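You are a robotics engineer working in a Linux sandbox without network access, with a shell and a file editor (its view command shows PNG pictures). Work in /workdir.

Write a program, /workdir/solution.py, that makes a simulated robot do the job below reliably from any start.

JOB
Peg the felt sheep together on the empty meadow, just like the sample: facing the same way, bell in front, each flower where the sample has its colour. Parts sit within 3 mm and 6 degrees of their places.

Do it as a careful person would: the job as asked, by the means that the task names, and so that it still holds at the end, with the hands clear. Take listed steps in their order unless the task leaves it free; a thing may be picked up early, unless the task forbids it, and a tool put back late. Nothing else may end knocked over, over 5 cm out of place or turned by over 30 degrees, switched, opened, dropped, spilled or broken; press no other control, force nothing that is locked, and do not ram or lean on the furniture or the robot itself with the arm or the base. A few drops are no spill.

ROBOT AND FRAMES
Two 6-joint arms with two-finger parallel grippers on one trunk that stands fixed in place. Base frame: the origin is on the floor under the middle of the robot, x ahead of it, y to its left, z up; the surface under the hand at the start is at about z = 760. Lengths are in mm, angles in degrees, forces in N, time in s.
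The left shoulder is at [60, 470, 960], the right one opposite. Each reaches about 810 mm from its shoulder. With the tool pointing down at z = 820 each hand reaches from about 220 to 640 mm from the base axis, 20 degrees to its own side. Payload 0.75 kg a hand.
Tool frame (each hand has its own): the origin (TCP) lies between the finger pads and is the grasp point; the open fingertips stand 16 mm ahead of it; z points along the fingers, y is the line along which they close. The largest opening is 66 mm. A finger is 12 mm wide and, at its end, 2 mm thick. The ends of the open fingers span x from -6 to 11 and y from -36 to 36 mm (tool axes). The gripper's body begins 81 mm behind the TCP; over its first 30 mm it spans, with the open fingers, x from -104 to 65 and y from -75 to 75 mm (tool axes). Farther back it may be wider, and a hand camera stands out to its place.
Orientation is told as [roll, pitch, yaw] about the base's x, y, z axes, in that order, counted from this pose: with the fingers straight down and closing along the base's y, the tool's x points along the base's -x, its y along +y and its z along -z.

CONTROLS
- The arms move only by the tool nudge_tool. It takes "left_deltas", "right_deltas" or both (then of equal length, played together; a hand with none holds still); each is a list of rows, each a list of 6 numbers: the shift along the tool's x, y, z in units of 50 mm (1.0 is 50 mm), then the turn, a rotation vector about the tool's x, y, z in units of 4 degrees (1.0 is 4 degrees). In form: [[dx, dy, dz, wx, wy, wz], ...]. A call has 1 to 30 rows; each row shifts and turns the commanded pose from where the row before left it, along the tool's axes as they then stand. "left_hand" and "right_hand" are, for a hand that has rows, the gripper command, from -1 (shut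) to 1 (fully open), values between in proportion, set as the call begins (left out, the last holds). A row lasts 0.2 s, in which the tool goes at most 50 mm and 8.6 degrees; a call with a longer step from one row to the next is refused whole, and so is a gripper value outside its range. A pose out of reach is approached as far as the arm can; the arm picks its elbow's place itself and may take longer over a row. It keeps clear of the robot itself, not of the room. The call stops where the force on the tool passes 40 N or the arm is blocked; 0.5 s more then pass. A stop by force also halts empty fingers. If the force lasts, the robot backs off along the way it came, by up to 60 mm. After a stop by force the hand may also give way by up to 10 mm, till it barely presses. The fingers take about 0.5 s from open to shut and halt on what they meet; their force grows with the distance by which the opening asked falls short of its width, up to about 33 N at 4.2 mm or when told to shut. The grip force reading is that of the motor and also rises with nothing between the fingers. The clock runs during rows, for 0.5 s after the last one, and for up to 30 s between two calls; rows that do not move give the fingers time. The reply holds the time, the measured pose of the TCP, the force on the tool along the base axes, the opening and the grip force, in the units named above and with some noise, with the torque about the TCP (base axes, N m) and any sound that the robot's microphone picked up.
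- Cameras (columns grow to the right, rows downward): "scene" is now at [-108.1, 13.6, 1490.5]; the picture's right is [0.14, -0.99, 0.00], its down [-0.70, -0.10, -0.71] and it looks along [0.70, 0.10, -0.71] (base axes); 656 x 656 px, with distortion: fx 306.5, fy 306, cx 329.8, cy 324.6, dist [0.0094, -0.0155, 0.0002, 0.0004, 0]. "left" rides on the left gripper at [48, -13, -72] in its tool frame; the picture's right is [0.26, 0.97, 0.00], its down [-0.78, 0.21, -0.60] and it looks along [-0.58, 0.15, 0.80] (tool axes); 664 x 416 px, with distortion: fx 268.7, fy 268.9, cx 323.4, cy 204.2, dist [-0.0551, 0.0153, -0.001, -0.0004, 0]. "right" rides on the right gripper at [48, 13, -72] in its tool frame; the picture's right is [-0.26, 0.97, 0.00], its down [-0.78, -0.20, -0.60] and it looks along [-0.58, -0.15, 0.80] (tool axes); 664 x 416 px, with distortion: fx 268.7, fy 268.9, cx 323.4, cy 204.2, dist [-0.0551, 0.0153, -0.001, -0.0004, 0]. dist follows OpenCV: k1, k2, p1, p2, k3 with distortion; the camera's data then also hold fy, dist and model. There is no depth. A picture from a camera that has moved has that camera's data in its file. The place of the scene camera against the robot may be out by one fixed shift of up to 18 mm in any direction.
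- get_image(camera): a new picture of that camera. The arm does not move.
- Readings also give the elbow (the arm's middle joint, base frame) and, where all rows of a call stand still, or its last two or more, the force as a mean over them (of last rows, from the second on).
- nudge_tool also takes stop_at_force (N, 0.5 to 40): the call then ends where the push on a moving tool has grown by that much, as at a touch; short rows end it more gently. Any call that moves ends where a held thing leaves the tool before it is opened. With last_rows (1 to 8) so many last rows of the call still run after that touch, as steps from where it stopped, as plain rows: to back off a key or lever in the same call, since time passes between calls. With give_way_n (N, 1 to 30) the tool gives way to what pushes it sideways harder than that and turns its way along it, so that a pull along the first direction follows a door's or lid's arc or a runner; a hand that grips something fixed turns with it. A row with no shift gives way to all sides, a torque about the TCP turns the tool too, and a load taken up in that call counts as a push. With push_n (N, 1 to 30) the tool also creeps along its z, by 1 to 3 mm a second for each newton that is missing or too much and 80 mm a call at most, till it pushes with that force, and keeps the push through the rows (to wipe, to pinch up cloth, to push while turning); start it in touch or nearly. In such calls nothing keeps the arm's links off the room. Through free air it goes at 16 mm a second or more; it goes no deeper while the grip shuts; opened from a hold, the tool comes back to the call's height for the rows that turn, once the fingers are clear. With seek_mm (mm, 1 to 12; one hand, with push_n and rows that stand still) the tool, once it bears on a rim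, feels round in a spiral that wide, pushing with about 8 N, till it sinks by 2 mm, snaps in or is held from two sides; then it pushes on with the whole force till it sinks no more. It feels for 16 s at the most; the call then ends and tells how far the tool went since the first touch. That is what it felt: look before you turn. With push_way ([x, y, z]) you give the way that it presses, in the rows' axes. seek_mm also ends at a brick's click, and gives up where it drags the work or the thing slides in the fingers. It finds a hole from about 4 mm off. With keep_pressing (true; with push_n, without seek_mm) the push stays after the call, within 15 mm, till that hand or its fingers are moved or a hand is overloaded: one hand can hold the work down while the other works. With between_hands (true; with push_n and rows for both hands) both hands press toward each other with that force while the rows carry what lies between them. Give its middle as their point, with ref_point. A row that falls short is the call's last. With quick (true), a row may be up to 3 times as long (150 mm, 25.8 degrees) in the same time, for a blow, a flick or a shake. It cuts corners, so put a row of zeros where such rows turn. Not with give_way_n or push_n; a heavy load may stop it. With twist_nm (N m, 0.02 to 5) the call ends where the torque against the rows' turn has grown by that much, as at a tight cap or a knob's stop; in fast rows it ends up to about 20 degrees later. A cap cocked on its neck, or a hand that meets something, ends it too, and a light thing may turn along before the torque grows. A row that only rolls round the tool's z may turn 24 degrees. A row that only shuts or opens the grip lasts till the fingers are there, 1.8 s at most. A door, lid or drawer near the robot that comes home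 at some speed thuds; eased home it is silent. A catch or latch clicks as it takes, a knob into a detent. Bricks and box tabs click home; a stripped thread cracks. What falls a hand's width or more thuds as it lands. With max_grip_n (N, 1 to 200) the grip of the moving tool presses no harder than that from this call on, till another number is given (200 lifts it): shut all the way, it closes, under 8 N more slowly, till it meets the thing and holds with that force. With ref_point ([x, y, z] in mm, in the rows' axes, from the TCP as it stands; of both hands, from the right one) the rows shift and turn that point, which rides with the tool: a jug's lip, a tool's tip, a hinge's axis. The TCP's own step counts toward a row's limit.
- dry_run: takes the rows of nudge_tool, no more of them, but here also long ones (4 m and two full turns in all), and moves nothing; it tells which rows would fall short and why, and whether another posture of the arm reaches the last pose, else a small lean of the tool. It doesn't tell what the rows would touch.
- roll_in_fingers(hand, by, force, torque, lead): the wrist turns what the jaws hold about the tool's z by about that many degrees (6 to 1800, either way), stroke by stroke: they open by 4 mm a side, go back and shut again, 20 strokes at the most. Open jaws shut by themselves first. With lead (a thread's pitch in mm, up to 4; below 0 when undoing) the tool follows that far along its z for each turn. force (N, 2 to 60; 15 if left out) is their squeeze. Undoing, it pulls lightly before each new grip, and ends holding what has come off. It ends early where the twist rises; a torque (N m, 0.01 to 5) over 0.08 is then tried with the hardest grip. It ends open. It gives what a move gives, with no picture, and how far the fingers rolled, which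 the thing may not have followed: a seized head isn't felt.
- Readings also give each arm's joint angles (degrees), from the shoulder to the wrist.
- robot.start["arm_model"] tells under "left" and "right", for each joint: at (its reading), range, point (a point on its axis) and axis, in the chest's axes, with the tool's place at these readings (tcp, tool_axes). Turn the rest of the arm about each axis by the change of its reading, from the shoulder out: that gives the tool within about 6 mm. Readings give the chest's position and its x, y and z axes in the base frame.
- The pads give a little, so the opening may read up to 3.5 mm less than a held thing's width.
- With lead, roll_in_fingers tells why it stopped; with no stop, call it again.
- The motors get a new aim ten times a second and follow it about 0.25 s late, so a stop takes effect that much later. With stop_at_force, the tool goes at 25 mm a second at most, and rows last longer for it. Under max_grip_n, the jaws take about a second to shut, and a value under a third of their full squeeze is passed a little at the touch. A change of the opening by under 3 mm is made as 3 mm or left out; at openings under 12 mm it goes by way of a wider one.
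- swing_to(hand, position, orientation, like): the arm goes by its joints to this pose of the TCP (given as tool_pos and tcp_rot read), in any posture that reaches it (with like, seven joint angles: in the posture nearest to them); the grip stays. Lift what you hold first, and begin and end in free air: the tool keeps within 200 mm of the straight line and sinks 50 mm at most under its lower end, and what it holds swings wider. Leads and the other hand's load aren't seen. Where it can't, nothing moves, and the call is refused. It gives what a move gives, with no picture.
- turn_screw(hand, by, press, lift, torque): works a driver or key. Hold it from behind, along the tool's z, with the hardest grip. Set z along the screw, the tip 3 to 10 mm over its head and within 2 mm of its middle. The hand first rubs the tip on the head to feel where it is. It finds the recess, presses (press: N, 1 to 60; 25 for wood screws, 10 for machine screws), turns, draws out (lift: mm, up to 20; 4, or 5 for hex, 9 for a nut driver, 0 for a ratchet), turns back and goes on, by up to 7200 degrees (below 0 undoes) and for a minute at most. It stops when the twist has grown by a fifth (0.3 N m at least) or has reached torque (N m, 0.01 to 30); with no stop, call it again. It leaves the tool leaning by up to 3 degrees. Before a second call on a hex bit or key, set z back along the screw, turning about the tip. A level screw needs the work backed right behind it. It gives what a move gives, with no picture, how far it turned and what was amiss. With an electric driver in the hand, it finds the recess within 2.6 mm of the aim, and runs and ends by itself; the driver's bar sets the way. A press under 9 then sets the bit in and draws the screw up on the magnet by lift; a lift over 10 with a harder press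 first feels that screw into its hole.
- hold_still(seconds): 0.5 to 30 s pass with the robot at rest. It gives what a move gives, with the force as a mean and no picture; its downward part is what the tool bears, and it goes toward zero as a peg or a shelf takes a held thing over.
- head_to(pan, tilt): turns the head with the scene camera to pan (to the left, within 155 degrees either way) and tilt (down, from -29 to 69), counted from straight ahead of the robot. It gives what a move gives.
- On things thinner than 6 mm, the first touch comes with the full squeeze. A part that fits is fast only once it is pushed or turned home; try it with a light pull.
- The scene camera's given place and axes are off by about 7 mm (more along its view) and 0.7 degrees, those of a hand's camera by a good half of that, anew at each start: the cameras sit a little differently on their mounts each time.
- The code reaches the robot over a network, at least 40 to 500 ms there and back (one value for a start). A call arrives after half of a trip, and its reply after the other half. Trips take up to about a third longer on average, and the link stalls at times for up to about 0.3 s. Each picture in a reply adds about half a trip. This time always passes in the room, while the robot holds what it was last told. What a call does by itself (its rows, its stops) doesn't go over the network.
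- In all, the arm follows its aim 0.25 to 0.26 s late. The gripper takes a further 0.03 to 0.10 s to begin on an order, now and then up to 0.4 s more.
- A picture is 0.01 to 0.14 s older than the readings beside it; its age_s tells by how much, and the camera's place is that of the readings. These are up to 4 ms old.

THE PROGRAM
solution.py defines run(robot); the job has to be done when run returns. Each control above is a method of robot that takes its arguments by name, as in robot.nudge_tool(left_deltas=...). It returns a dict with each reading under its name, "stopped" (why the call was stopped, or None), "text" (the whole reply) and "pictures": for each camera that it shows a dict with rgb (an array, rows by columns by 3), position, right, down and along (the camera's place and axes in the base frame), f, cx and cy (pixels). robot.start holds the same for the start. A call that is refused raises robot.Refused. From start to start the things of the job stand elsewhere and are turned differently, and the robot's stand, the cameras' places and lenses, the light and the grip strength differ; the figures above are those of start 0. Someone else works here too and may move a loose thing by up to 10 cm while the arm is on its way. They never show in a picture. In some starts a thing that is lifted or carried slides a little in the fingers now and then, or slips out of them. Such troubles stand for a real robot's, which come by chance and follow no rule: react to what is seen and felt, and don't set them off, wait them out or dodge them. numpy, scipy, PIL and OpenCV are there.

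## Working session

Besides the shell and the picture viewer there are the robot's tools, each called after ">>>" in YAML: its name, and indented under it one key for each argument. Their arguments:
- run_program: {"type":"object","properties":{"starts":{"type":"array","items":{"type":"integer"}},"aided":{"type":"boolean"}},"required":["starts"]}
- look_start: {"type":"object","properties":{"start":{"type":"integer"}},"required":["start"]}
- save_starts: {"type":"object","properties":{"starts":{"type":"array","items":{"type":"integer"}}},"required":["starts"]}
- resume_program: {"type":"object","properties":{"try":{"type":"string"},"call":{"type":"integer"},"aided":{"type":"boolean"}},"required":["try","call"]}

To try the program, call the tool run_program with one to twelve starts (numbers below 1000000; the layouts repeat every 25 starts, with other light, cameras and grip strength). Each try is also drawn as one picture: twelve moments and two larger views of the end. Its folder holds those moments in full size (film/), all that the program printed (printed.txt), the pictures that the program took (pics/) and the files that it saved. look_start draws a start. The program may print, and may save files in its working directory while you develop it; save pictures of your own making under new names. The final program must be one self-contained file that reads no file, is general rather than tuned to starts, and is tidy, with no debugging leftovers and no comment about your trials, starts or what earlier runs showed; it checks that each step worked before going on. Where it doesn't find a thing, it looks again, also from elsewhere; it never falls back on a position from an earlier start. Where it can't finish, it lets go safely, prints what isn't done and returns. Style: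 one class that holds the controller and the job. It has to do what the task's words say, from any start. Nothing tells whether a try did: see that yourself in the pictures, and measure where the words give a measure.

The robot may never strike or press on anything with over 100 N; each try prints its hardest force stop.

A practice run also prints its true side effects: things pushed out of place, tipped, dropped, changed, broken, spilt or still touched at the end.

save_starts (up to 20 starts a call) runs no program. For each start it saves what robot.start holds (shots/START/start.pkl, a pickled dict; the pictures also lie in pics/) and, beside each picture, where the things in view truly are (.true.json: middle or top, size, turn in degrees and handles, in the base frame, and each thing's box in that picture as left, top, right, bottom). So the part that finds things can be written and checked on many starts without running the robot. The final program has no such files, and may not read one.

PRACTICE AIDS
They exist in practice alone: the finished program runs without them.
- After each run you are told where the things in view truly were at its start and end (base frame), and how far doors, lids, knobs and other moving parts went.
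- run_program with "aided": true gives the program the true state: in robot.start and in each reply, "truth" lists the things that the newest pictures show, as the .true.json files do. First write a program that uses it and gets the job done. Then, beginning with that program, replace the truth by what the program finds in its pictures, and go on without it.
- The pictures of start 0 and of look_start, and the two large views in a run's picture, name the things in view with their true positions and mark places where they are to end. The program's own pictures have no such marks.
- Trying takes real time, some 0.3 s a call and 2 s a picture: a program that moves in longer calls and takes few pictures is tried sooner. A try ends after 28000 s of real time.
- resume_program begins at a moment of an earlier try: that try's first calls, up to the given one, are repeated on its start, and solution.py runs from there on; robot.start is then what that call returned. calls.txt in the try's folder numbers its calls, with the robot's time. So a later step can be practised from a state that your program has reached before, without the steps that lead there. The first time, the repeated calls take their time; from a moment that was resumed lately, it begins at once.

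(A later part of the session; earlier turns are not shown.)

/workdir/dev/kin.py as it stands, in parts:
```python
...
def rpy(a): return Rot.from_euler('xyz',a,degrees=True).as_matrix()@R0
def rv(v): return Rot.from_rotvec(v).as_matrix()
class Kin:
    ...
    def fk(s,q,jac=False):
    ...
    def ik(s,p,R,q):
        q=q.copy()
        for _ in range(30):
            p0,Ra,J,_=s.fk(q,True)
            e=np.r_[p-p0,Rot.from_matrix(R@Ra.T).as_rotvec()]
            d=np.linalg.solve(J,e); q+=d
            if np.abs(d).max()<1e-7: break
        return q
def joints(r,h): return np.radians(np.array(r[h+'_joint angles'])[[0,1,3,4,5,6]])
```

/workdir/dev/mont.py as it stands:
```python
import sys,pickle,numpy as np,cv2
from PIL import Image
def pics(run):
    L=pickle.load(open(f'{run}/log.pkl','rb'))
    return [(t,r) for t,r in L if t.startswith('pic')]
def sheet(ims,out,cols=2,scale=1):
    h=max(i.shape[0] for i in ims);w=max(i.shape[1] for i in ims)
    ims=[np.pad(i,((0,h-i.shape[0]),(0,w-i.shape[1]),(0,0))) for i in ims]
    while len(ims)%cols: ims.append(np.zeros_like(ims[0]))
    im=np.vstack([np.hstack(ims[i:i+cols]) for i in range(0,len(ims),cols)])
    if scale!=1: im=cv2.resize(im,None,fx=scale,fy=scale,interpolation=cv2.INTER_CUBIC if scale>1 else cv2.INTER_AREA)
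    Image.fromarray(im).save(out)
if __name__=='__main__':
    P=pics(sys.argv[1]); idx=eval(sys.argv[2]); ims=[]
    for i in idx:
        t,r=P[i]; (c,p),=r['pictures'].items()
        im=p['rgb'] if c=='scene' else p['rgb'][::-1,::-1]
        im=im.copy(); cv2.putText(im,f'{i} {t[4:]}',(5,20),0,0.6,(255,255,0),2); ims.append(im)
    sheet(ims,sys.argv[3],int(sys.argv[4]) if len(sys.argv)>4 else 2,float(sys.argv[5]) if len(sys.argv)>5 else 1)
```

```bash
cd /workdir; cat > dev/t2.py <<'E'
import pickle,sys; sys.path.insert(0,'dev')
from kin import *
np.set_printoptions(precision=2,suppress=True,linewidth=160)
for s,run in((5,'005_start5'),(4,'005_start4')):
  st=pickle.load(open(f'shots/{s}/start.pkl','rb'))
  K={h:Kin(st['arm_model'][h],np.array(st['chest position'])) for h in('left','right')}
  L=pickle.load(open(f'runs/{run}/log.pkl','rb'))
  for h in ['right'] if s==4 else ['right','left']:
    print(s,h);i=0
    for t,r in L:
      if r.get('hand')==h:
        q=K[h].ik(np.array(r[h+'_tool_pos']),rpy(r[h+'_tcp_rot']),joints(r,h))
        if i==0:q0=r['qcmd'];print(np.degrees(q0))
        i+=1
        if h=='left' and i%3: continue
        print(t,np.degrees(r['qcmd']-q0),np.degrees(q-r['qcmd']),r[h+'_force'])
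E
python3 dev/t2.py
```

```text
5 right
[50.69 44.08 63.5   0.3  67.72  0.25]
move [0. 0. 0. 0. 0. 0.] [-0.15 -0.04  0.03 -0.34  0.06  0.15] [-1.3, -3.3, 0.4]
move [ 0.12  0.15 -0.2   0.3   0.3   0.3 ] [-0.27 -0.13  0.12 -0.01 -0.2  -0.19] [-0.5, -1.8, 0.5]
move [ 0.24  0.3  -0.4   0.6   0.6   0.6 ] [-0.18 -0.15  0.26 -0.33 -0.06 -0.17] [-1.8, -2.5, -0.5]
move [ 0.36  0.45 -0.6   0.9   0.9   0.9 ] [-0.32  0.11 -0.19 -0.12  0.46 -0.17] [-2.9, -3.6, 0.0]
move [ 0.48  0.6  -0.8   1.2   1.2   1.2 ] [-0.21 -0.01 -0.06 -0.33  0.19 -0.17] [-0.9, -2.8, -0.3]
move [ 0.6   0.75 -1.    1.5   1.5   1.5 ] [-0.35  0.25 -0.56 -0.02  0.65 -0.09] [-1.3, -1.9, -0.8]
move [ 0.72  0.9  -1.2   1.8   1.8   1.8 ] [-0.22  0.09 -0.31 -0.35 -0.   -0.04] [0.2, -0.2, 0.4]
move [ 0.84  1.05 -1.4   2.1   2.1   2.1 ] [-0.31  0.07 -0.07 -0.31  0.11 -0.31] [-3.1, -4.0, 0.5]
move [ 0.96  1.2  -1.6   2.4   2.4   2.4 ] [-0.31  0.27 -0.41 -0.2   0.46 -0.1 ] [-1.3, -1.7, 1.0]
move [ 1.08  1.35 -1.8   2.7   2.7   2.7 ] [-0.31  0.33 -0.47 -0.17  0.59 -0.27] [-2.8, -3.6, -0.4]
move [ 0.96  1.2  -1.6   2.4   2.4   2.4 ] [-0.2   0.45 -0.62  0.22  0.47 -0.03] [-0.6, -1.3, 0.8]
move [ 0.84  1.05 -1.4   2.1   2.1   2.1 ] [-0.09  0.57 -0.7   0.07  0.1   0.28] [1.6, 1.6, 0.0]
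move [ 0.72  0.9  -1.2   1.8   1.8   1.8 ] [ 0.02  0.77 -0.83 -0.03  0.41  0.31] [0.4, 1.1, 0.0]
move [ 0.6   0.75 -1.    1.5   1.5   1.5 ] [ 0.16  0.89 -0.79  0.29  0.41  0.22] [2.2, 2.7, -0.3]
move [ 0.48  0.6  -0.8   1.2   1.2   1.2 ] [ 0.29  1.09 -0.84  0.09  0.35  0.09] [1.9, 3.0, 0.1]
move [ 0.36  0.45 -0.6   0.9   0.9   0.9 ] [ 0.38  1.19 -1.   -0.03  0.58  0.3 ] [2.3, 2.2, -0.7]
move [ 0.24  0.3  -0.4   0.6   0.6   0.6 ] [ 0.37  1.37 -0.85  0.07  0.3   0.44] [2.0, 4.0, -0.4]
move [ 0.12  0.15 -0.2   0.3   0.3   0.3 ] [ 0.29  1.43 -0.45  0.31  0.01 -0.04] [3.9, 5.3, -1.8]
move [ 0.  0.  0. -0.  0. -0.] [ 0.16  1.5  -0.61  0.42  0.35 -0.03] [2.5, 3.6, -0.6]
move [-0.12 -0.15  0.2  -0.3  -0.3  -0.3 ] [ 0.29  1.51 -0.72 -0.02  0.31  0.26] [3.1, 4.2, -0.9]
move [-0.24 -0.3   0.4  -0.6  -0.6  -0.6 ] [ 0.4   1.52 -0.73  0.07  0.46  0.64] [2.8, 5.1, -0.9]
move [-0.36 -0.45  0.6  -0.9  -0.9  -0.9 ] [ 0.52  1.37 -0.56 -0.12  0.39  0.42] [3.7, 3.8, -1.0]
move [-0.48 -0.6   0.8  -1.2  -1.2  -1.2 ] [ 0.36  1.49 -0.73  0.1   0.68  0.38] [2.5, 3.6, -2.0]
move [-0.6  -0.75  1.   -1.5  -1.5  -1.5 ] [ 0.44  1.15 -0.02  0.13 -0.26  0.26] [3.3, 3.1, -0.7]
move [-0.72 -0.9   1.2  -1.8  -1.8  -1.8 ] [ 0.29  1.23 -0.11  0.35 -0.01  0.23] [2.0, 1.4, -1.8]
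move [-0.84 -1.05  1.4  -2.1  -2.1  -2.1 ] [ 0.4   1.36 -0.33  0.03  0.22  0.48] [1.1, 1.7, -1.5]
move [-0.96 -1.2   1.6  -2.4  -2.4  -2.4 ] [ 0.49  1.5  -0.53 -0.15  0.39  0.35] [2.5, 2.9, -1.2]
move [-1.08 -1.35  1.8  -2.7  -2.7  -2.7 ] [ 0.39  1.58 -0.73  0.19  0.65  0.32] [1.5, 1.4, -0.7]
move [-1.2 -1.5  2.  -3.  -3.  -3. ] [ 0.35  1.45 -0.62  0.04  0.37  0.07] [2.2, 1.2, -1.7]
move [-1.32 -1.65  2.2  -3.3  -3.3  -3.3 ] [ 0.36  1.5  -0.61  0.25  0.54  0.21] [1.8, 1.8, -1.2]
move [-1.2 -1.5  2.  -3.  -3.  -3. ] [ 0.23  1.32 -0.35 -0.04  0.12 -0.1 ] [2.7, 4.0, -0.4]
move [-1.08 -1.35  1.8  -2.7  -2.7  -2.7 ] [ 0.12  1.15 -0.19 -0.27  0.19 -0.24] [0.5, 1.0, -0.7]
move [-0.96 -1.2   1.6  -2.4  -2.4  -2.4 ] [-0.02  1.    0.03 -0.29  0.01 -0.28] [1.6, 2.1, -0.4]
move [-0.84 -1.05  1.4  -2.1  -2.1  -2.1 ] [-0.12  0.82  0.04  0.13  0.16 -0.48] [-1.2, -1.0, -1.0]
move [-0.72 -0.9   1.2  -1.8  -1.8  -1.8 ] [-0.2   0.61  0.32 -0.22 -0.24 -0.22] [-0.2, -0.9, -1.1]
move [-0.6  -0.75  1.   -1.5  -1.5  -1.5 ] [-0.34  0.5   0.38 -0.04 -0.22 -0.14] [-0.4, -1.1, -0.2]
move [-0.48 -0.6   0.8  -1.2  -1.2  -1.2 ] [-0.39  0.27 -0.05 -0.04  0.51 -0.31] [-1.9, -2.9, 0.6]
move [-0.36 -0.45  0.6  -0.9  -0.9  -0.9 ] [-0.23  0.16  0.11 -0.25  0.21 -0.37] [-1.5, -2.4, -0.2]
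move [-0.24 -0.3   0.4  -0.6  -0.6  -0.6 ] [-0.29  0.1  -0.32 -0.18  0.47 -0.16] [-3.4, -3.6, 0.5]
move [-0.12 -0.15  0.2  -0.3  -0.3  -0.3 ] [-0.3  -0.06 -0.18 -0.28  0.24 -0.33] [-1.3, -2.3, -0.3]
move [ 0.  0.  0. -0.  0. -0.] [-0.37 -0.01 -0.24 -0.22  0.49 -0.01] [-0.7, -1.7, 0.4]
move [ 0.12  0.15 -0.2   0.3   0.3   0.3 ] [-0.34  0.05 -0.26 -0.11  0.61 -0.22] [-2.7, -2.4, 1.0]
move [ 0.12  0.15 -0.2   0.3   0.3   0.3 ] [-0.35  0.02 -0.21  0.    0.38 -0.27] [-0.6, -1.8, 0.9]
move [ 0.12  0.15 -0.2   0.3   0.3   0.3 ] [-0.34  0.04 -0.24  0.    0.39 -0.26] [-1.0, -1.2, 0.1]
move [ 0.12  0.15 -0.2   0.3   0.3   0.3 ] [-0.33  0.05 -0.25 -0.    0.4  -0.25] [-1.0, -1.7, 0.7]
hold [ 0.12  0.15 -0.2   0.3   0.3   0.3 ] [-0.29  0.09 -0.36 -0.    0.46 -0.21] [-1.3, -1.2, 0.2]
move [ -0.12  -9.66  19.08  -0.3  -24.67  -0.3 ] [ 0.03  1.17 -0.44 -0.04  0.37  0.12] [2.3, 3.5, -2.1]
move [ -0.11   4.31  -7.39  -0.34   7.82 -60.28] [-0.35 -0.19  0.3   0.13 -0.3   0.38] [-3.5, -3.5, 0.6]
move [-0.13  4.31 -7.39 -0.26  7.81 59.68] [-0.28  0.22 -0.39 -0.    0.18 -0.41] [0.4, -0.6, 0.4]
move [ -0.12 -16.74  37.52  -0.31 -56.03  -0.29] [ 0.2   1.13 -0.82  0.27  0.89 -0.21] [0.9, 2.9, -1.6]
move [  -0.11    3.64   -8.1    -0.34    9.14 -120.28] [-0.3  -0.27  0.26  0.27  0.16  0.61] [-3.2, -3.8, -0.1]
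move [  -0.13    3.64   -8.1    -0.26    9.14 -240.32] [-0.28  0.15 -0.38 -0.15  0.22 65.11] [-2.5, -2.8, -0.1]
move [  -0.12    2.53   -9.89   -0.31   12.03 -170.3 ] [-0.03  1.16 -0.54 -0.43  0.45 64.51] [0.7, -0.3, -0.8]
move [ -0.11 -16.39  10.41  -0.33  -9.28 -30.28] [  6.53   9.45 -16.1  -19.35  20.66  73.49] [-3.7, -4.2, 0.2]
5 left
[55.61 40.99 76.64  0.3  27.66  0.25]
move [ 0.24  0.3  -0.4   0.6   0.6   0.6 ] [-0.38  0.05 -0.56 -0.28  0.65 -0.56] [-1.2, 3.3, 0.8]
move [ 0.6   0.75 -1.    1.5   1.5   1.5 ] [-0.3  -0.15 -0.04 -0.21  0.31 -0.42] [-1.9, 1.7, 1.3]
move [ 0.96  1.2  -1.6   2.4   2.4   2.4 ] [-0.27 -0.21  0.22 -0.41  0.24 -0.03] [-2.1, 3.9, 0.4]
move [ 0.84  1.05 -1.4   2.1   2.1   2.1 ] [-0.12  0.08 -0.14 -0.23  0.67  0.32] [-1.6, 1.5, 0.7]
move [ 0.48  0.6  -0.8   1.2   1.2   1.2 ] [ 0.26  0.52 -0.67 -0.65  0.55  0.47] [0.9, -0.8, -0.1]
move [ 0.12  0.15 -0.2   0.3   0.3   0.3 ] [ 0.24  0.93 -0.84 -0.33  0.8   0.47] [1.7, -2.2, -0.1]
move [-0.24 -0.3   0.4  -0.6  -0.6  -0.6 ] [ 0.13  1.33 -0.71  0.25  0.72 -0.07] [1.6, -3.7, -1.6]
move [-0.6  -0.75  1.   -1.5  -1.5  -1.5 ] [ 0.17  1.39 -0.73 -0.13  0.59  0.07] [3.3, -4.2, -1.2]
move [-0.96 -1.2   1.6  -2.4  -2.4  -2.4 ] [ 0.15  1.3  -0.48 -0.29  0.3   0.52] [0.3, -3.2, -2.1]
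move [-1.32 -1.65  2.2  -3.3  -3.3  -3.3 ] [ 0.38  1.28 -0.5  -0.96  0.6   0.89] [2.5, -3.5, -1.5]
move [-0.96 -1.2   1.6  -2.4  -2.4  -2.4 ] [-0.15  0.71  0.23 -0.18  0.01 -0.47] [-0.7, 1.4, -0.3]
move [-0.6  -0.75  1.   -1.5  -1.5  -1.5 ] [-0.33  0.24  0.52 -0.34  0.17 -0.3 ] [-1.2, 1.4, -0.6]
move [-0.24 -0.3   0.4  -0.6  -0.6  -0.6 ] [-0.37 -0.17  0.11 -0.07  0.3  -0.28] [-2.1, 2.8, 0.6]
move [ 0.12  0.15 -0.2   0.3   0.3   0.3 ] [-0.35 -0.2   0.03 -0.37  0.57 -0.07] [-1.8, 3.3, 1.3]
move [ 0.12  0.15 -0.2   0.3   0.3   0.3 ] [-0.33 -0.19  0.02 -0.41  0.46 -0.02] [-2.3, 2.8, 1.4]
move [-0.13 -1.01  5.28 -0.18 -9.54 39.58] [ 0.06 -0.18  0.19 -0.38  0.2  -0.43] [-2.1, 2.6, 0.8]
4 right
[41.88 48.97 61.27  0.29 35.06  0.27]
move [0. 0. 0. 0. 0. 0.] [ 0.05  0.11 -1.2  -0.28  0.63  0.52] [-0.6, 0.1, 1.3]
move [ 0.12  0.15 -0.2   0.3   0.3   0.3 ] [-0.08  0.07 -0.84 -0.16  0.76  0.12] [-1.2, -1.8, 1.0]
move [ 0.24  0.3  -0.4   0.6   0.6   0.6 ] [-0.24  0.06 -0.68  0.51  0.64 -0.32] [-1.3, -1.7, 1.3]
move [ 0.36  0.45 -0.6   0.9   0.9   0.9 ] [-0.34  0.07 -0.43  0.36  0.72 -0.54] [-2.3, -2.4, 0.2]
move [ 0.48  0.6  -0.8   1.2   1.2   1.2 ] [-0.37  0.27 -0.75  0.17  0.95 -0.09] [-3.2, -2.6, 0.4]
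move [ 0.6   0.75 -1.    1.5   1.5   1.5 ] [-0.24  0.15 -0.6  -0.22  0.55  0.05] [-2.5, -1.3, -0.2]
move [ 0.72  0.9  -1.2   1.8   1.8   1.8 ] [-0.22  0.23 -0.63  0.16  0.7  -0.14] [-1.7, -2.2, 0.6]
move [ 0.84  1.05 -1.4   2.1   2.1   2.1 ] [-0.22  0.07 -0.33  0.15  0.28 -0.32] [-1.7, -1.1, -0.1]
move [ 0.96  1.2  -1.6   2.4   2.4   2.4 ] [-0.29  0.02 -0.14  0.44  0.42 -0.32] [-2.9, -3.0, 0.2]
move [ 1.08  1.35 -1.8   2.7   2.7   2.7 ] [-0.11  0.05 -0.13  0.15  0.4  -0.26] [-1.9, -1.9, 0.2]
move [ 0.96  1.2  -1.6   2.4   2.4   2.4 ] [ 0.02  0.28 -0.54  0.19  0.74  0.16] [-3.2, -3.3, 0.7]
move [ 0.84  1.05 -1.4   2.1   2.1   2.1 ] [ 0.16  0.45 -0.84 -0.05  0.57  0.51] [-0.2, 0.3, 0.5]
move [ 0.72  0.9  -1.2   1.8   1.8   1.8 ] [ 0.23  0.62 -1.08  0.58  0.82 -0.08] [0.7, 0.7, 1.3]
move [ 0.6   0.75 -1.    1.5   1.5   1.5 ] [ 0.31  0.77 -1.07  0.07  0.68  0.05] [1.6, 0.9, 0.0]
move [ 0.48  0.6  -0.8   1.2   1.2   1.2 ] [ 0.37  0.93 -1.35  0.28  1.17  0.21] [2.0, 2.1, 0.8]
move [ 0.36  0.45 -0.6   0.9   0.9   0.9 ] [ 0.2   0.99 -0.99  0.46  0.72  0.08] [3.0, 2.6, -0.3]
move [ 0.24  0.3  -0.4   0.6   0.6   0.6 ] [ 0.29  1.19 -1.01  0.15  0.82  0.51] [3.5, 4.0, -0.6]
move [ 0.12  0.15 -0.2   0.3   0.3   0.3 ] [ 0.33  1.35 -1.04 -0.16  0.87  0.48] [2.4, 2.4, -0.1]
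move [ 0.  0.  0. -0.  0. -0.] [ 0.32  1.45 -0.6   0.18  0.29  0.55] [3.8, 2.9, -1.7]
move [-0.12 -0.15  0.2  -0.3  -0.3  -0.3 ] [ 0.32  1.61 -0.83  0.32  0.82  0.22] [3.3, 2.3, -0.8]
move [-0.24 -0.3   0.4  -0.6  -0.6  -0.6 ] [ 0.2   1.58 -0.8   0.44  0.77  0.21] [3.3, 4.0, -1.4]
move [-0.36 -0.45  0.6  -0.9  -0.9  -0.9 ] [ 0.31  1.7  -0.8   0.19  0.6   0.54] [5.3, 3.6, -0.9]
move [-0.48 -0.6   0.8  -1.2  -1.2  -1.2 ] [ 0.32  1.6  -0.76  0.3   0.7   0.57] [3.6, 4.0, -2.7]
move [-0.6  -0.75  1.   -1.5  -1.5  -1.5 ] [ 0.21  1.4  -0.35  0.41  0.21  0.03] [3.3, 3.2, -1.4]
move [-0.72 -0.9   1.2  -1.8  -1.8  -1.8 ] [ 0.29  1.55 -0.52  0.29  0.56  0.15] [2.3, 1.5, -1.4]
move [-0.84 -1.05  1.4  -2.1  -2.1  -2.1 ] [ 0.3   1.75 -0.81  0.36  1.    0.38] [2.2, 2.6, -1.2]
move [-0.96 -1.2   1.6  -2.4  -2.4  -2.4 ] [ 0.36  1.66 -0.8  -0.    0.79  0.8 ] [3.5, 2.5, -1.1]
move [-1.08 -1.35  1.8  -2.7  -2.7  -2.7 ] [ 0.15  1.77 -1.08  0.54  0.94 -0.25] [4.0, 3.5, -0.9]
move [-1.2 -1.5  2.  -3.  -3.  -3. ] [ 0.21  1.81 -1.1   0.87  1.05 -0.27] [4.7, 3.5, -1.7]
move [-1.32 -1.65  2.2  -3.3  -3.3  -3.3 ] [ 0.27  1.68 -0.95  0.51  0.82  0.17] [2.8, 2.9, -1.6]
move [-1.2 -1.5  2.  -3.  -3.  -3. ] [ 0.1   1.53 -0.8  -0.33  0.57  0.44] [3.5, 3.3, -0.6]
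move [-1.08 -1.35  1.8  -2.7  -2.7  -2.7 ] [-0.    1.31 -0.44  0.19  0.24 -0.05] [2.0, 1.7, -0.4]
move [-0.96 -1.2   1.6  -2.4  -2.4  -2.4 ] [-0.12  1.26 -0.49 -0.35  0.83  0.36] [-0.5, -1.1, 0.0]
move [-0.84 -1.05  1.4  -2.1  -2.1  -2.1 ] [-0.27  0.99 -0.2   0.34  0.53  0.05] [0.0, 0.2, -0.2]
move [-0.72 -0.9   1.2  -1.8  -1.8  -1.8 ] [-0.18  0.86 -0.1  -0.17  0.31  0.08] [0.7, 0.1, -0.3]
move [-0.6  -0.75  1.   -1.5  -1.5  -1.5 ] [-0.31  0.69 -0.23  0.25  0.78 -0.27] [-2.1, -2.3, 0.4]
move [-0.48 -0.6   0.8  -1.2  -1.2  -1.2 ] [-0.26  0.54 -0.04  0.19  0.32 -0.38] [0.5, 0.7, -0.8]
move [-0.36 -0.45  0.6  -0.9  -0.9  -0.9 ] [-0.11  0.39 -0.04 -0.23  0.64  0.37] [-3.2, -3.2, 0.1]
move [-0.24 -0.3   0.4  -0.6  -0.6  -0.6 ] [-0.16  0.22  0.15 -0.35  0.37  0.07] [-2.8, -1.9, -0.9]
move [-0.12 -0.15  0.2  -0.3  -0.3  -0.3 ] [-0.23  0.13  0.1   0.23  0.37 -0.09] [-2.4, -1.4, 1.2]
move [ 0.  0.  0.  0.  0. -0.] [-0.27 -0.04  0.29  0.16  0.19 -0.18] [-3.1, -2.5, -0.3]
move [ 0.12  0.15 -0.2   0.3   0.3   0.3 ] [-0.31 -0.19  0.43  0.1   0.05 -0.44] [-3.7, -2.7, 1.2]
move [ 0.12  0.15 -0.2   0.3   0.3   0.3 ] [-0.3  -0.18  0.4   0.09  0.08 -0.43] [-3.8, -2.7, 0.0]
move [ 0.12  0.15 -0.2   0.3   0.3   0.3 ] [-0.29 -0.13  0.3   0.08  0.12 -0.41] [-2.7, -3.0, 0.3]
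move [ 0.12  0.15 -0.2   0.3   0.3   0.3 ] [-0.32 -0.12  0.27  0.28  0.15 -0.6 ] [-3.3, -2.1, 0.0]
hold [ 0.12  0.15 -0.2   0.3   0.3   0.3 ] [-0.26 -0.12  0.26  0.23  0.05 -0.51] [-2.1, -1.9, 0.6]
move [ -0.12  -4.9   15.91  -0.34 -26.26  -0.26] [-0.    1.51 -0.94  0.53  1.13 -0.42] [3.2, 2.4, -0.9]
move [ -0.11  -1.73   6.52  -0.39 -10.04 -40.21] [-0.05 -0.25  0.49  0.34 -0.03  0.45] [-3.6, -2.4, 1.0]
move [ -0.13  -1.73   6.51  -0.22 -10.05  39.62] [-0.    0.05 -0.27  0.55  0.45 -0.68] [-0.4, -1.2, -0.3]
move [ -0.11 -10.67   7.34  -0.35  -6.92 -20.26] [ 0.01  1.51 -0.62  0.1   0.22  0.36] [3.0, 2.6, -1.0]
```

```bash
cd /workdir; cat > dev/t3.py <<'E'
import pickle,sys; sys.path.insert(0,'dev')
from kin import *
np.set_printoptions(precision=2,suppress=True,linewidth=160)
for s,run in((5,'005_start5'),):
  st=pickle.load(open(f'shots/{s}/start.pkl','rb'))
  K={h:Kin(st['arm_model'][h],np.array(st['chest position'])) for h in('left','right')}
  L=pickle.load(open(f'runs/{run}/log.pkl','rb'))
  for h in ['right']:
    print(s,h);i=0
    for t,r in L:
      if r.get('hand')==h:
        pc,Rc=K[h].fk(r['qcmd']); pm=np.array(r[h+'_tool_pos']);Rm=rpy(r[h+'_tcp_rot'])
        if i==0:
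            p0=pc;Ra=Rc;d=pc[:2]-[60,-470];A=rv([0,0,np.arctan2(d[1],d[0])])
        i+=1
        if i<47: print(A.T@(pc-p0),A.T@(pm-p0),A.T@(pm-pc),A.T@np.degrees(Rot.from_matrix(Rm@Rc.T).as_rotvec()), r['t'])
E
python3 dev/t3.py
```

```text
5 right
[0. 0. 0.] [-0.28 -2.49  0.18] [-0.28 -2.49  0.18] [-0.31  0.05 -0.2 ] 6.4
[-0.33  2.13 -0.47] [-0.   -0.46  0.18] [ 0.33 -2.59  0.65] [-0.02 -0.21 -0.08] 7.2
[-0.68  4.27 -0.94] [-1.44  1.46 -0.82] [-0.77 -2.8   0.12] [-0.33  0.04  0.09] 8.1
[-1.02  6.4  -1.39] [-1.86  2.93 -1.52] [-0.84 -3.48 -0.13] [-0.12  0.37 -0.11] 8.9
[-1.38  8.54 -1.84] [-1.68  5.4  -1.52] [-0.3  -3.14  0.32] [-0.33  0.11  0.06] 9.6
[-1.74 10.68 -2.28] [-1.64  7.24 -1.92] [ 0.1  -3.44  0.36] [-0.02  0.34 -0.24] 10.6
[-2.11 12.82 -2.72] [-0.69  9.56 -2.02] [ 1.42 -3.26  0.7 ] [-0.33 -0.23 -0.08] 11.4
[-2.49 14.97 -3.15] [-2.61 10.96 -3.52] [-0.12 -4.01 -0.38] [-0.31  0.1   0.09] 12.2
[-2.88 17.12 -3.56] [-2.92 13.55 -4.12] [-0.04 -3.56 -0.56] [-0.19  0.31 -0.13] 12.9
[-3.27 19.26 -3.97] [-3.55 15.75 -4.82] [-0.28 -3.52 -0.85] [-0.17  0.43  0.03] 13.8
[-2.88 17.12 -3.56] [-2.25 15.9  -4.72] [ 0.62 -1.21 -1.16] [ 0.21  0.29 -0.22] 14.6
[-2.49 14.97 -3.15] [-0.49 14.37 -5.02] [ 2.   -0.6  -1.88] [ 0.08 -0.02 -0.39] 15.4
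[-2.11 12.82 -2.72] [-0.99 12.93 -5.92] [ 1.12  0.11 -3.2 ] [-0.01  0.36 -0.27] 16.1
[-1.74 10.68 -2.28] [-1.1  13.23 -6.82] [ 0.64  2.55 -4.54] [ 0.29  0.52 -0.13] 16.9
[-1.38  8.54 -1.84] [-0.7  11.62 -8.02] [ 0.68  3.08 -6.18] [0.09 0.6  0.18] 17.7
[-1.02  6.4  -1.39] [-0.51  9.97 -7.82] [ 0.52  3.57 -6.43] [-0.01  0.77  0.1 ] 18.5
[-0.68  4.27 -0.94] [-0.35  8.03 -9.82] [ 0.33  3.77 -8.88] [ 0.09  0.83 -0.08] 19.2
[-0.33  2.13 -0.47] [ -1.13   5.98 -11.92] [ -0.79   3.85 -11.45] [0.29 0.99 0.24] 20.0
[0. 0. 0.] [ -1.3    2.87 -11.42] [ -1.3    2.87 -11.42] [0.4  1.24 0.06] 20.8
[ 0.33 -2.13  0.48] [ -0.25   0.63 -10.42] [ -0.57   2.76 -10.9 ] [0.   1.1  0.03] 21.6
[ 0.65 -4.25  0.97] [ -0.4   -0.14 -10.02] [ -1.04   4.12 -10.99] [ 0.12  1.25 -0.25] 22.3
[ 0.96 -6.38  1.46] [-0.35 -1.78 -8.92] [ -1.31   4.6  -10.38] [-0.08  1.19  0.13] 23.1
[ 1.26 -8.5   1.96] [-0.43 -4.68 -8.82] [ -1.69   3.81 -10.78] [ 0.13  1.43 -0.06] 23.9
[  1.56 -10.61   2.47] [ 0.22 -5.96 -8.52] [ -1.34   4.66 -10.99] [0.16 0.87 0.14] 24.7
[  1.85 -12.73   2.99] [-0.06 -8.77 -8.42] [ -1.92   3.96 -11.41] [ 0.37  1.11 -0.05] 25.5
[  2.14 -14.84   3.51] [  0.36 -10.87  -8.02] [ -1.77   3.96 -11.53] [ 0.09  1.23 -0.09] 26.2
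[  2.41 -16.94   4.04] [  0.82 -12.7   -7.82] [ -1.59   4.24 -11.86] [-0.09  1.35  0.17] 27.2
[  2.68 -19.04   4.58] [  1.04 -14.71  -7.12] [ -1.64   4.33 -11.7 ] [ 0.23  1.49 -0.01] 27.9
[  2.95 -21.14   5.13] [  2.02 -17.65  -5.82] [ -0.92   3.49 -10.95] [0.07 1.2  0.25] 28.7
[  3.2  -23.24   5.68] [  1.54 -18.95  -5.92] [ -1.67   4.28 -11.6 ] [0.29 1.42 0.05] 29.4
[  2.95 -21.14   5.13] [  1.74 -19.04  -5.82] [ -1.21   2.1  -10.95] [-0.03  1.09  0.34] 30.3
[  2.68 -19.04   4.58] [  0.71 -18.73  -5.62] [ -1.98   0.32 -10.2 ] [-0.26  1.17  0.43] 31.0
[  2.41 -16.94   4.04] [  0.21 -17.97  -5.72] [-2.2  -1.03 -9.76] [-0.28  1.05  0.35] 31.8
[  2.14 -14.84   3.51] [ -0.32 -15.57  -4.72] [-2.46 -0.73 -8.23] [0.09 1.03 0.31] 32.5
[  1.85 -12.73   2.99] [ -0.23 -15.36  -4.52] [-2.09 -2.64 -7.51] [-0.22  0.7   0.09] 33.4
[  1.56 -10.61   2.47] [ -0.73 -13.96  -4.32] [-2.29 -3.35 -6.79] [-0.04  0.67 -0.18] 34.1
[ 1.26 -8.5   1.96] [ -0.85 -12.39  -0.52] [-2.12 -3.89 -2.48] [-0.06  0.73 -0.08] 34.9
[ 0.96 -6.38  1.46] [-0.7  -9.42 -0.72] [-1.65 -3.04 -2.18] [-0.27  0.49  0.21] 35.6
[ 0.65 -4.25  0.97] [ 0.41 -7.61  1.58] [-0.24 -3.36  0.61] [-0.19  0.25 -0.08] 36.5
[ 0.33 -2.13  0.48] [ 0.5  -5.98  1.98] [ 0.18 -3.86  1.5 ] [-0.3   0.    0.11] 37.2
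[0. 0. 0.] [-0.53 -4.25  1.18] [-0.53 -4.25  1.18] [-0.21  0.25 -0.29] 38.1
[-0.33  2.13 -0.47] [-1.24 -1.47  0.28] [-0.91 -3.6   0.75] [-0.11  0.39 -0.09] 39.0
[-0.33  2.13 -0.47] [-0.65 -1.25  0.28] [-0.32 -3.38  0.75] [-0.02  0.19 -0.08] 39.9
[-0.33  2.13 -0.47] [-0.57 -1.18  0.28] [-0.24 -3.32  0.75] [-0.02  0.19 -0.08] 40.6
[-0.33  2.13 -0.47] [-0.56 -1.04  0.28] [-0.22 -3.18  0.75] [-0.02  0.19 -0.08] 41.4
[-0.33  2.13 -0.47] [-0.31 -0.71  0.38] [ 0.02 -2.84  0.85] [-0.02  0.19 -0.08] 46.9
```

```bash
cd /workdir; cat > dev/t4.py <<'E'
import pickle,sys; sys.path.insert(0,'dev')
from kin import *
np.set_printoptions(precision=3,suppress=True,linewidth=160)
for s,run in((5,'005_start5'),(4,'005_start4')):
  st=pickle.load(open(f'shots/{s}/start.pkl','rb'))
  K={h:Kin(st['arm_model'][h],np.array(st['chest position'])) for h in('left','right')}
  L=pickle.load(open(f'runs/{run}/log.pkl','rb'))
  for h in ['right','left']:
    E=[];T=[]
    for t,r in L:
      if r.get('hand')==h and len(E)<46:
        q=K[h].ik(np.array(r[h+'_tool_pos']),rpy(r[h+'_tcp_rot']),joints(r,h))
        p,R,J,_=K[h].fk(q,True)
        T.append(J[:3].T@np.array(r[h+'_force'])/1000+J[3:].T@np.array(r[h+'_torque'])); E.append(q-r['qcmd'])
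    E=np.array(E);T=np.array(T)
    print(s,h,'kp',np.array([np.polyfit(E[:,j],T[:,j],1)[0] for j in range(6)]),'off',np.array([np.polyfit(E[:,j],T[:,j],1)[1] for j in range(6)]),'corr',np.array([np.corrcoef(E[:,j],T[:,j])[0,1] for j in range(6)]))
    print('   e min',np.degrees(np.percentile(E,15,axis=0)),'max',np.degrees(np.percentile(E,85,axis=0)),'T',np.percentile(T,15,axis=0),np.percentile(T,85,axis=0))
E
python3 dev/t4.py; python3 dev/mont.py runs/005_start5 "[0,11,14,15,16,18,19,30]" v_a.png 2 1
```

```text
5 right kp [ 7.404 -2.983 81.393 12.229  8.721  6.394] off [-0.051  0.174  0.481 -0.019 -0.106 -0.004] corr [ 0.16  -0.09   0.578  0.4    0.059  0.716]
   e min [-0.331  0.038 -0.726 -0.272  0.006 -0.268] max [0.369 1.463 0.026 0.147 0.519 0.309] T [-0.318 -0.261 -1.088 -0.126 -0.812 -0.05 ] [0.162 0.612 0.885 0.091 0.625 0.042]
5 left kp [  4.531  21.827  75.949   5.121 -31.779   3.806] off [ 0.008 -0.014  0.478  0.023  0.311 -0.008] corr [ 0.075  0.562  0.787  0.363 -0.303  0.537]
   e min [-0.341 -0.173 -0.711 -0.653  0.217 -0.352] max [ 0.196  1.28   0.223 -0.04   0.678  0.472] T [-0.229 -0.252 -0.707 -0.068 -0.442 -0.047] [0.229 0.582 0.869 0.058 0.491 0.046]
4 right kp [ -7.63    4.662  70.438   1.805 -47.745   2.912] off [ 0.019  0.033  0.619 -0.002  0.464 -0.001] corr [-0.124  0.126  0.764  0.144 -0.458  0.549]
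   e min [-0.287  0.042 -1.02  -0.165  0.23  -0.338] max [0.312 1.603 0.11  0.443 0.827 0.489] T [-0.271 -0.311 -0.869 -0.048 -0.596 -0.034] [0.339 0.484 0.918 0.066 0.604 0.044]
4 left kp [20.923 -6.571  9.537  2.845 35.207  5.254] off [ 0.018  0.386  0.319 -0.024 -0.763  0.005] corr [ 0.315 -0.138  0.104  0.096  0.319  0.793]
   e min [-0.314  0.792 -2.11   0.199  0.844 -0.55 ] max [ 0.43   2.287 -0.992  0.589  1.696  0.219] T [-0.341 -0.377 -0.885 -0.092 -0.989 -0.05 ] [0.336 0.703 1.136 0.087 0.963 0.04 ]
```

View /workdir/v_a.png

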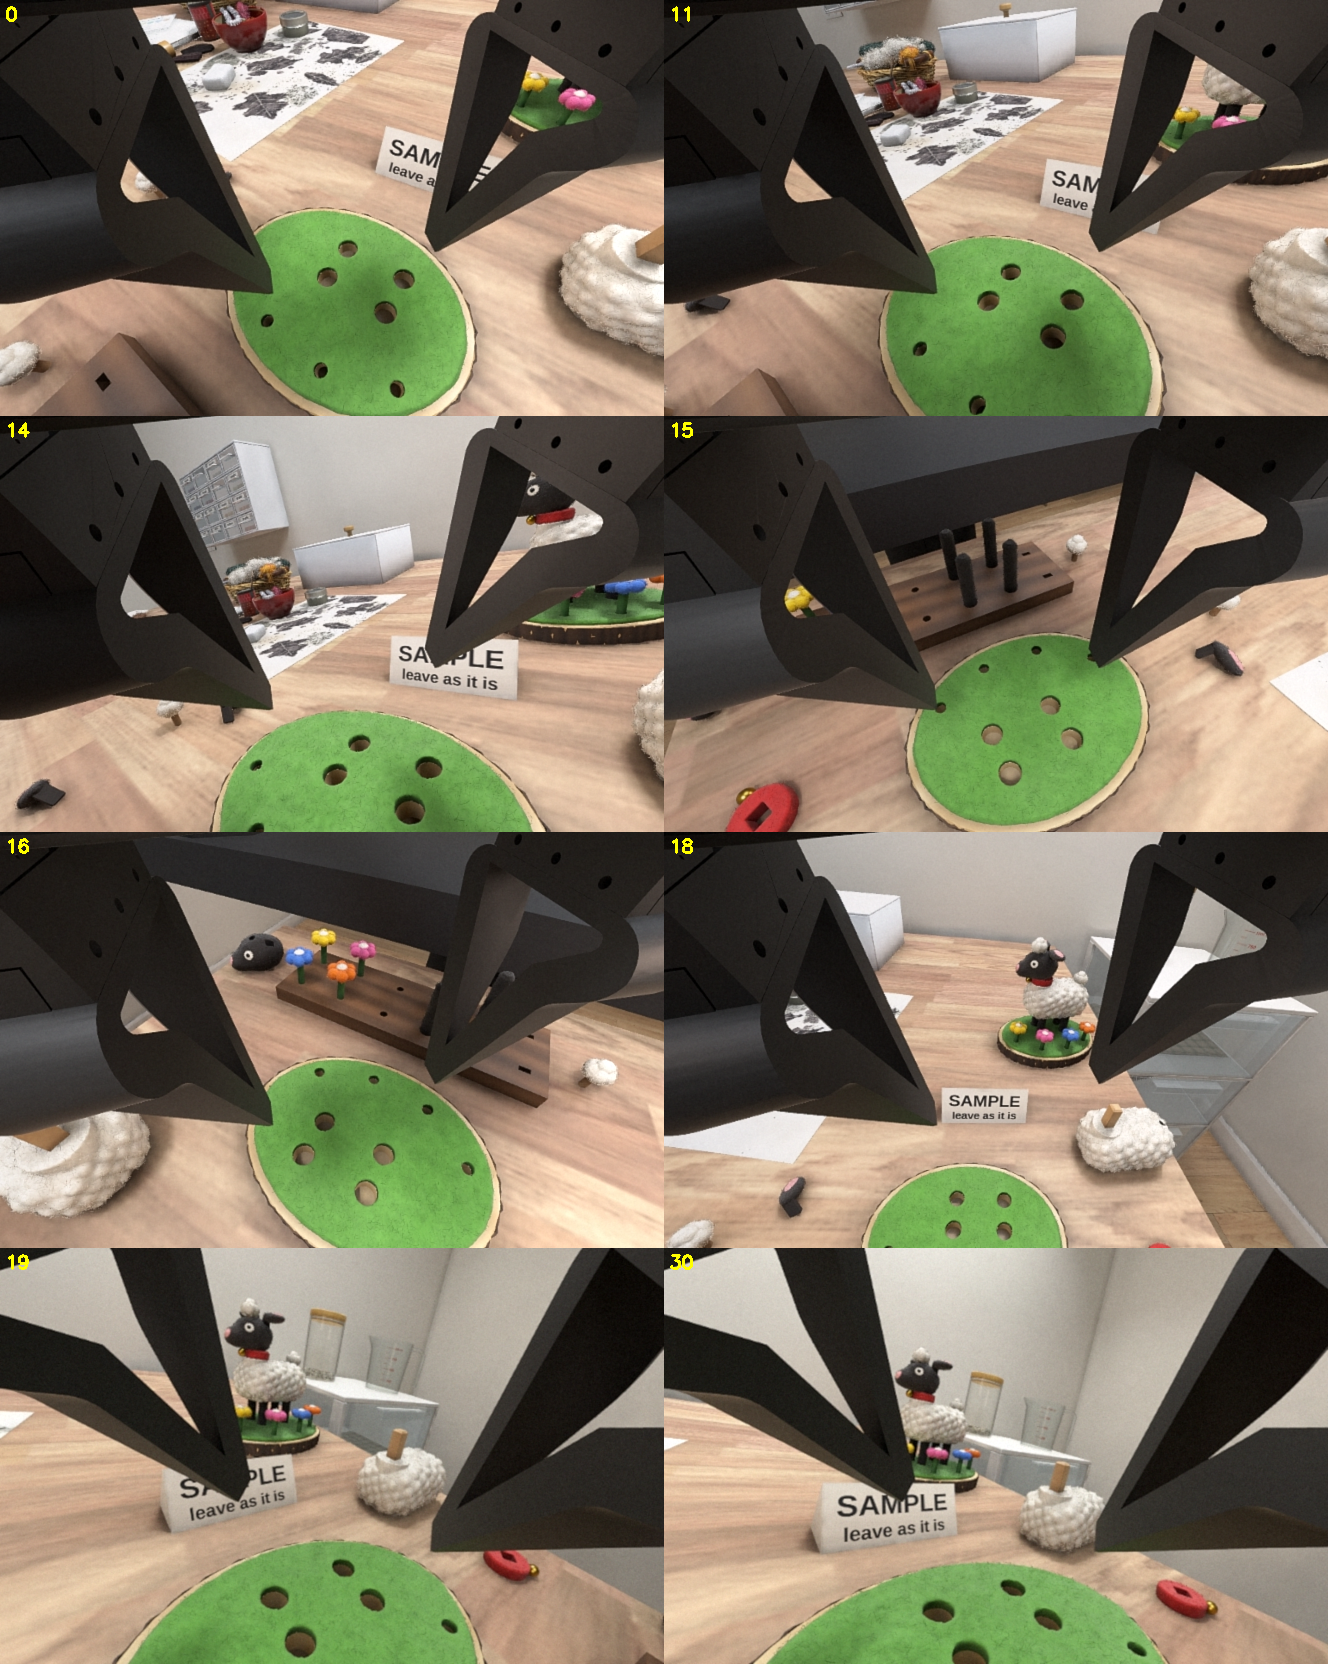

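```bash
cd /workdir; cat > dev/crop.py <<'E'
import sys; sys.path.insert(0,'dev')
from mont import *
def crop(run,i,x,y,w,h,z,flip=True):
    t,r=pics(run)[i]; (c,p),=r['pictures'].items(); im=p['rgb'][::-1,::-1] if flip else p['rgb']
    return cv2.resize(np.ascontiguousarray(im[y:y+h,x:x+w]),None,fx=z,fy=z,interpolation=cv2.INTER_CUBIC)
if __name__=='__main__':
    ims=[crop('runs/'+a[0],*a[1:]) for a in eval(sys.argv[1])]
    sheet(ims,sys.argv[2],int(sys.argv[3]))
E
python3 dev/crop.py "[('005_start5',11,300,250,130,110,4),('005_start5',15,255,90,130,110,4),('004_start5',4,260,230,130,110,4),('004_start5',7,270,215,130,110,4),('004_start5',6,260,245,130,110,4),('004_start5',18,390,80,130,110,4),('005_start5',19,205,45,130,110,4),('004_start5',13,210,105,130,110,4),('004_start5',4,180,20,180,150,2.9)]" v_a.png 3
```

```text
(no output)
```

View /workdir/v_a.png

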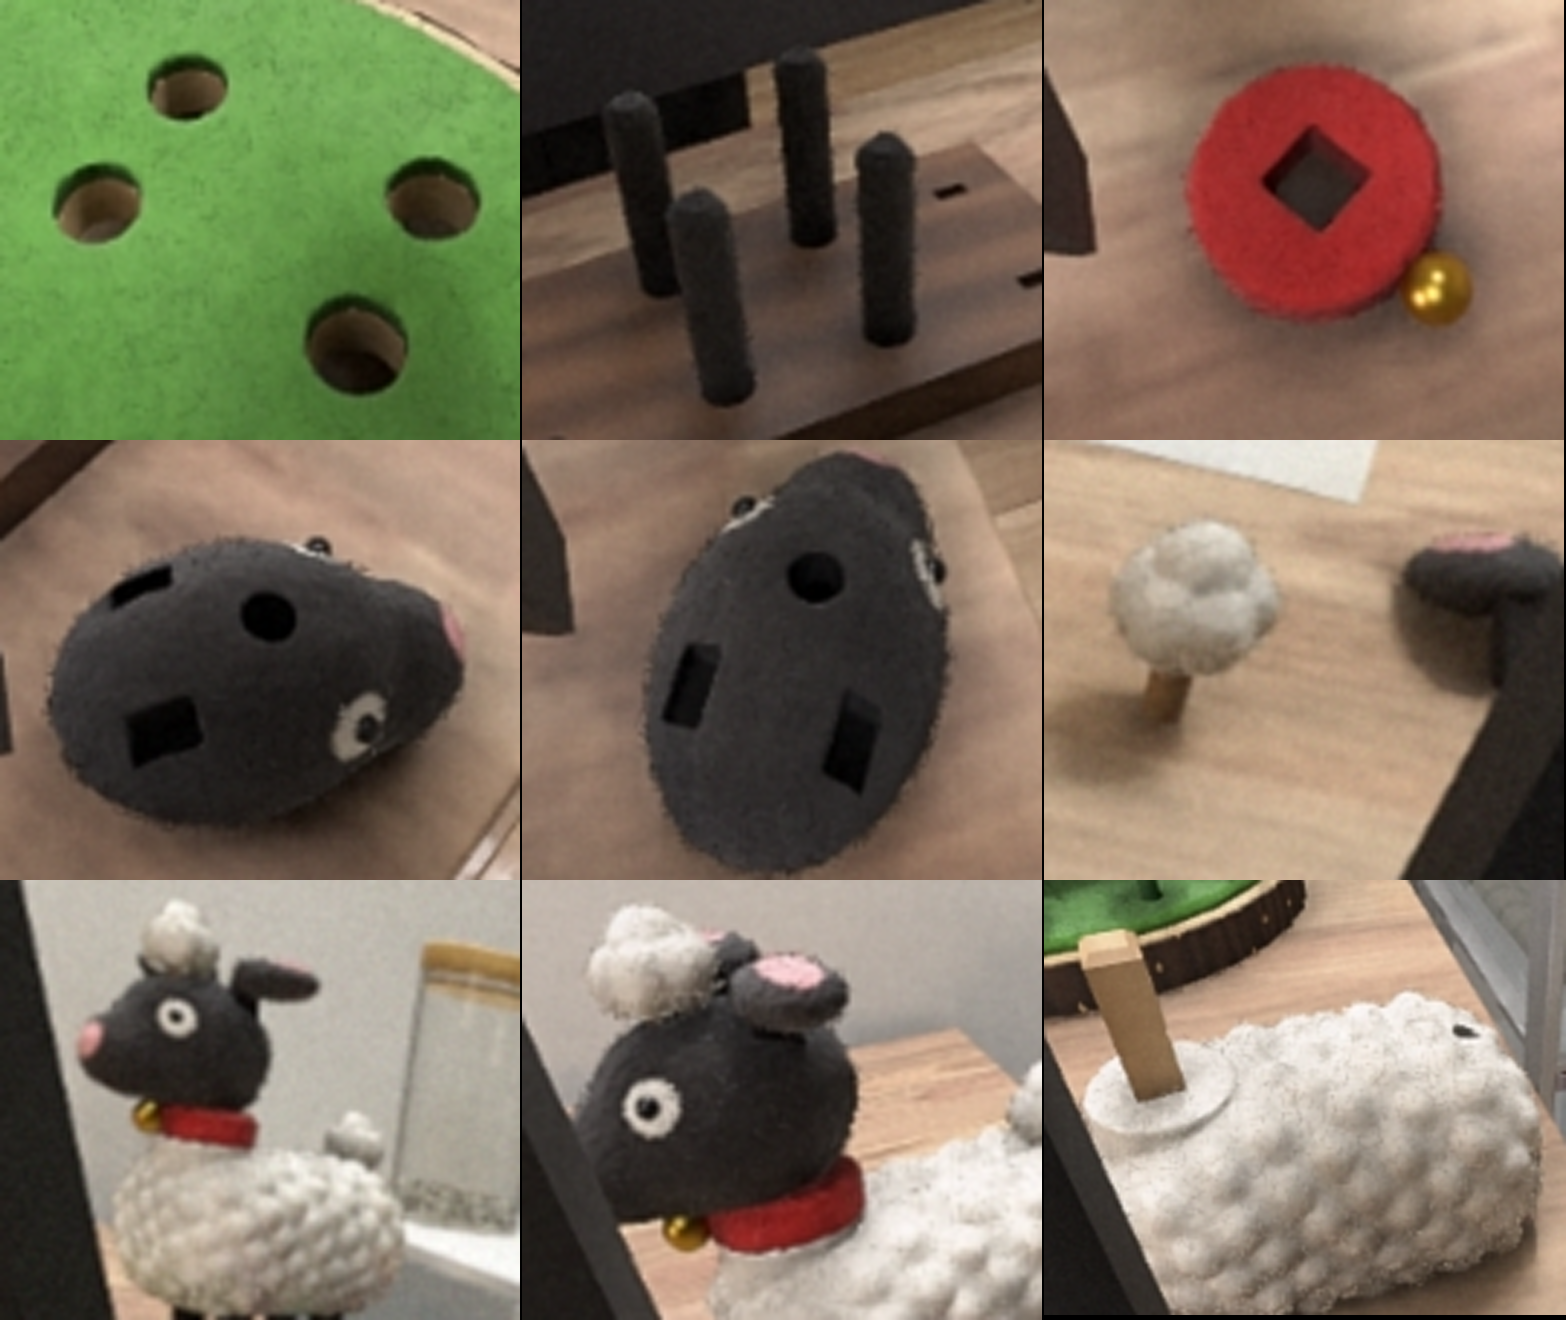

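```bash
cd /workdir; cat > dev/vis0.py <<'E'
import numpy as np,cv2
from scipy.spatial.transform import Rotation as Rot
from scipy import ndimage as ndi
class Cam:
    def __init__(s,p):
        s.rgb=p['rgb'];s.C=np.array(p['position'],float);u,_,v=np.linalg.svd(np.c_[p['right'],p['down'],p['along']]);s.R=u@v
        s.K=np.array([[p['f'],0,p['cx']],[0,p.get('fy',p['f']),p['cy']],[0,0,1]]);s.d=np.array(p['dist'],float)
    def px(s,X):
        x=X[...,0]/X[...,2];y=X[...,1]/X[...,2];r2=x*x+y*y;k1,k2,p1,p2,k3=s.d
        g=1+r2*(k1+r2*(k2+r2*k3))
        return np.stack([s.K[0,0]*(x*g+2*p1*x*y+p2*(r2+2*x*x))+s.K[0,2],s.K[1,1]*(y*g+p1*(r2+2*y*y)+2*p2*x*y)+s.K[1,2]],-1)
    def proj(s,P,C=None,R=None): return s.px((np.asarray(P)-(s.C if C is None else C))@(s.R if R is None else R))
    def norm(s,uv):
        n=cv2.undistortPointsIter(np.asarray(uv,float).reshape(-1,1,2),s.K,s.d,None,None,(3,30,1e-9)).reshape(-1,2); return np.c_[n,np.ones(len(n))]
    def plane(s,uv,z,C=None,R=None):
        C=s.C if C is None else C;R=s.R if R is None else R
        d=s.norm(uv)@R.T; return C+d*((z-C[2])/d[:,2])[:,None]
def holes(cam):
    im=cam.rgb.astype(np.float32); g=im[...,1]-np.maximum(im[...,0],im[...,2])
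    m=(g>0.2*im[...,1])&(g>12); lab,n=ndi.label(m); k=np.argmax(np.bincount(lab.ravel())[1:])+1; m=lab==k
    lev=cv2.medianBlur(np.clip(cv2.morphologyEx(g,cv2.MORPH_CLOSE,np.ones((25,25))),0,255).astype(np.uint8),15).astype(np.float32)
    f=g/np.maximum(lev,5)
    hl,n=ndi.label(ndi.binary_fill_holes(m)&(f<0.45)); out=[]
    edge=ndi.binary_dilation(~ndi.binary_fill_holes(m),iterations=2)
    for i in range(1,n+1):
        b=hl==i
        if b.sum()<15 or (b&edge).any(): continue
        yx=np.argwhere(b);c=yx.mean(0)[::-1];a=np.linspace(0,2*np.pi,32,endpoint=False);t=np.arange(0,25,0.25)
        D=np.c_[np.cos(a),np.sin(a)];P=c+D[:,None]*t[None,:,None];v=ndi.map_coordinates(f,[P[...,1],P[...,0]],order=1)
        j=np.argmax(v>0.5,axis=1);r=np.arange(32);tt=t[j-1]+0.25*(0.5-v[r,j-1])/(v[r,j]-v[r,j-1])
        out.append(c+D*tt[:,None])
    return out
E
cat > dev/t5.py <<'E'
import pickle,sys; sys.path.insert(0,'dev')
from kin import *; from vis0 import *
np.set_printoptions(precision=2,suppress=True,linewidth=160)
L=pickle.load(open('runs/005_start5/log.pkl','rb'))
P=[r for t,r in L if t.startswith('pic')]
for i in (0,15,16,19):
    (c,p),=P[i]['pictures'].items(); cam=Cam(p); A=rv([0,0,np.radians(-92)])
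    print(i,c)
    for h in holes(cam):
        X=(cam.plane(h,780)-[412,-42,780])@A; m=X.mean(0); print(m,np.linalg.norm(X-m,axis=1).mean().round(2))
E
python3 dev/t5.py
```

```text
0 right
[ 40.45 -19.99   0.  ] 3.16
[  9.95 -33.98   0.  ] 3.11
[-25.03 -33.23   0.  ] 3.12
[19.41  4.99  0.  ] 5.66
[18.   26.25  0.  ] 5.73
[-15.92   2.94   0.  ] 5.69
[-17.59  24.2    0.  ] 5.74
15 right
[11.09 29.42  0.  ] 5.63
[-24.63  27.41   0.  ] 5.66
[12.42  9.25  0.  ] 5.54
[-22.88   7.29   0.  ] 5.55
[  2.81 -28.26   0.  ] 2.86
[-32.08 -27.53   0.  ] 3.03
16 right
[-26.15  23.02   0.  ] 5.63
[-63.95 -13.08   0.  ] 2.97
[-24.97   2.9    0.  ] 5.49
[ 9.5  24.87  0.  ] 5.61
[10.13  4.75  0.  ] 5.44
[-34.88 -31.81   0.  ] 2.99
[ -0.24 -32.31   0.  ] 2.8
[ 30.28 -18.99   0.  ] 2.88
19 left
[-10.29  -4.9    0.  ] 5.85
[ 45.85 -35.74   0.  ] 2.92
[27.54 -6.74  0.  ] 5.77
[-8.72 18.12  0.  ] 5.97
[29.6  15.98  0.  ] 5.87
```

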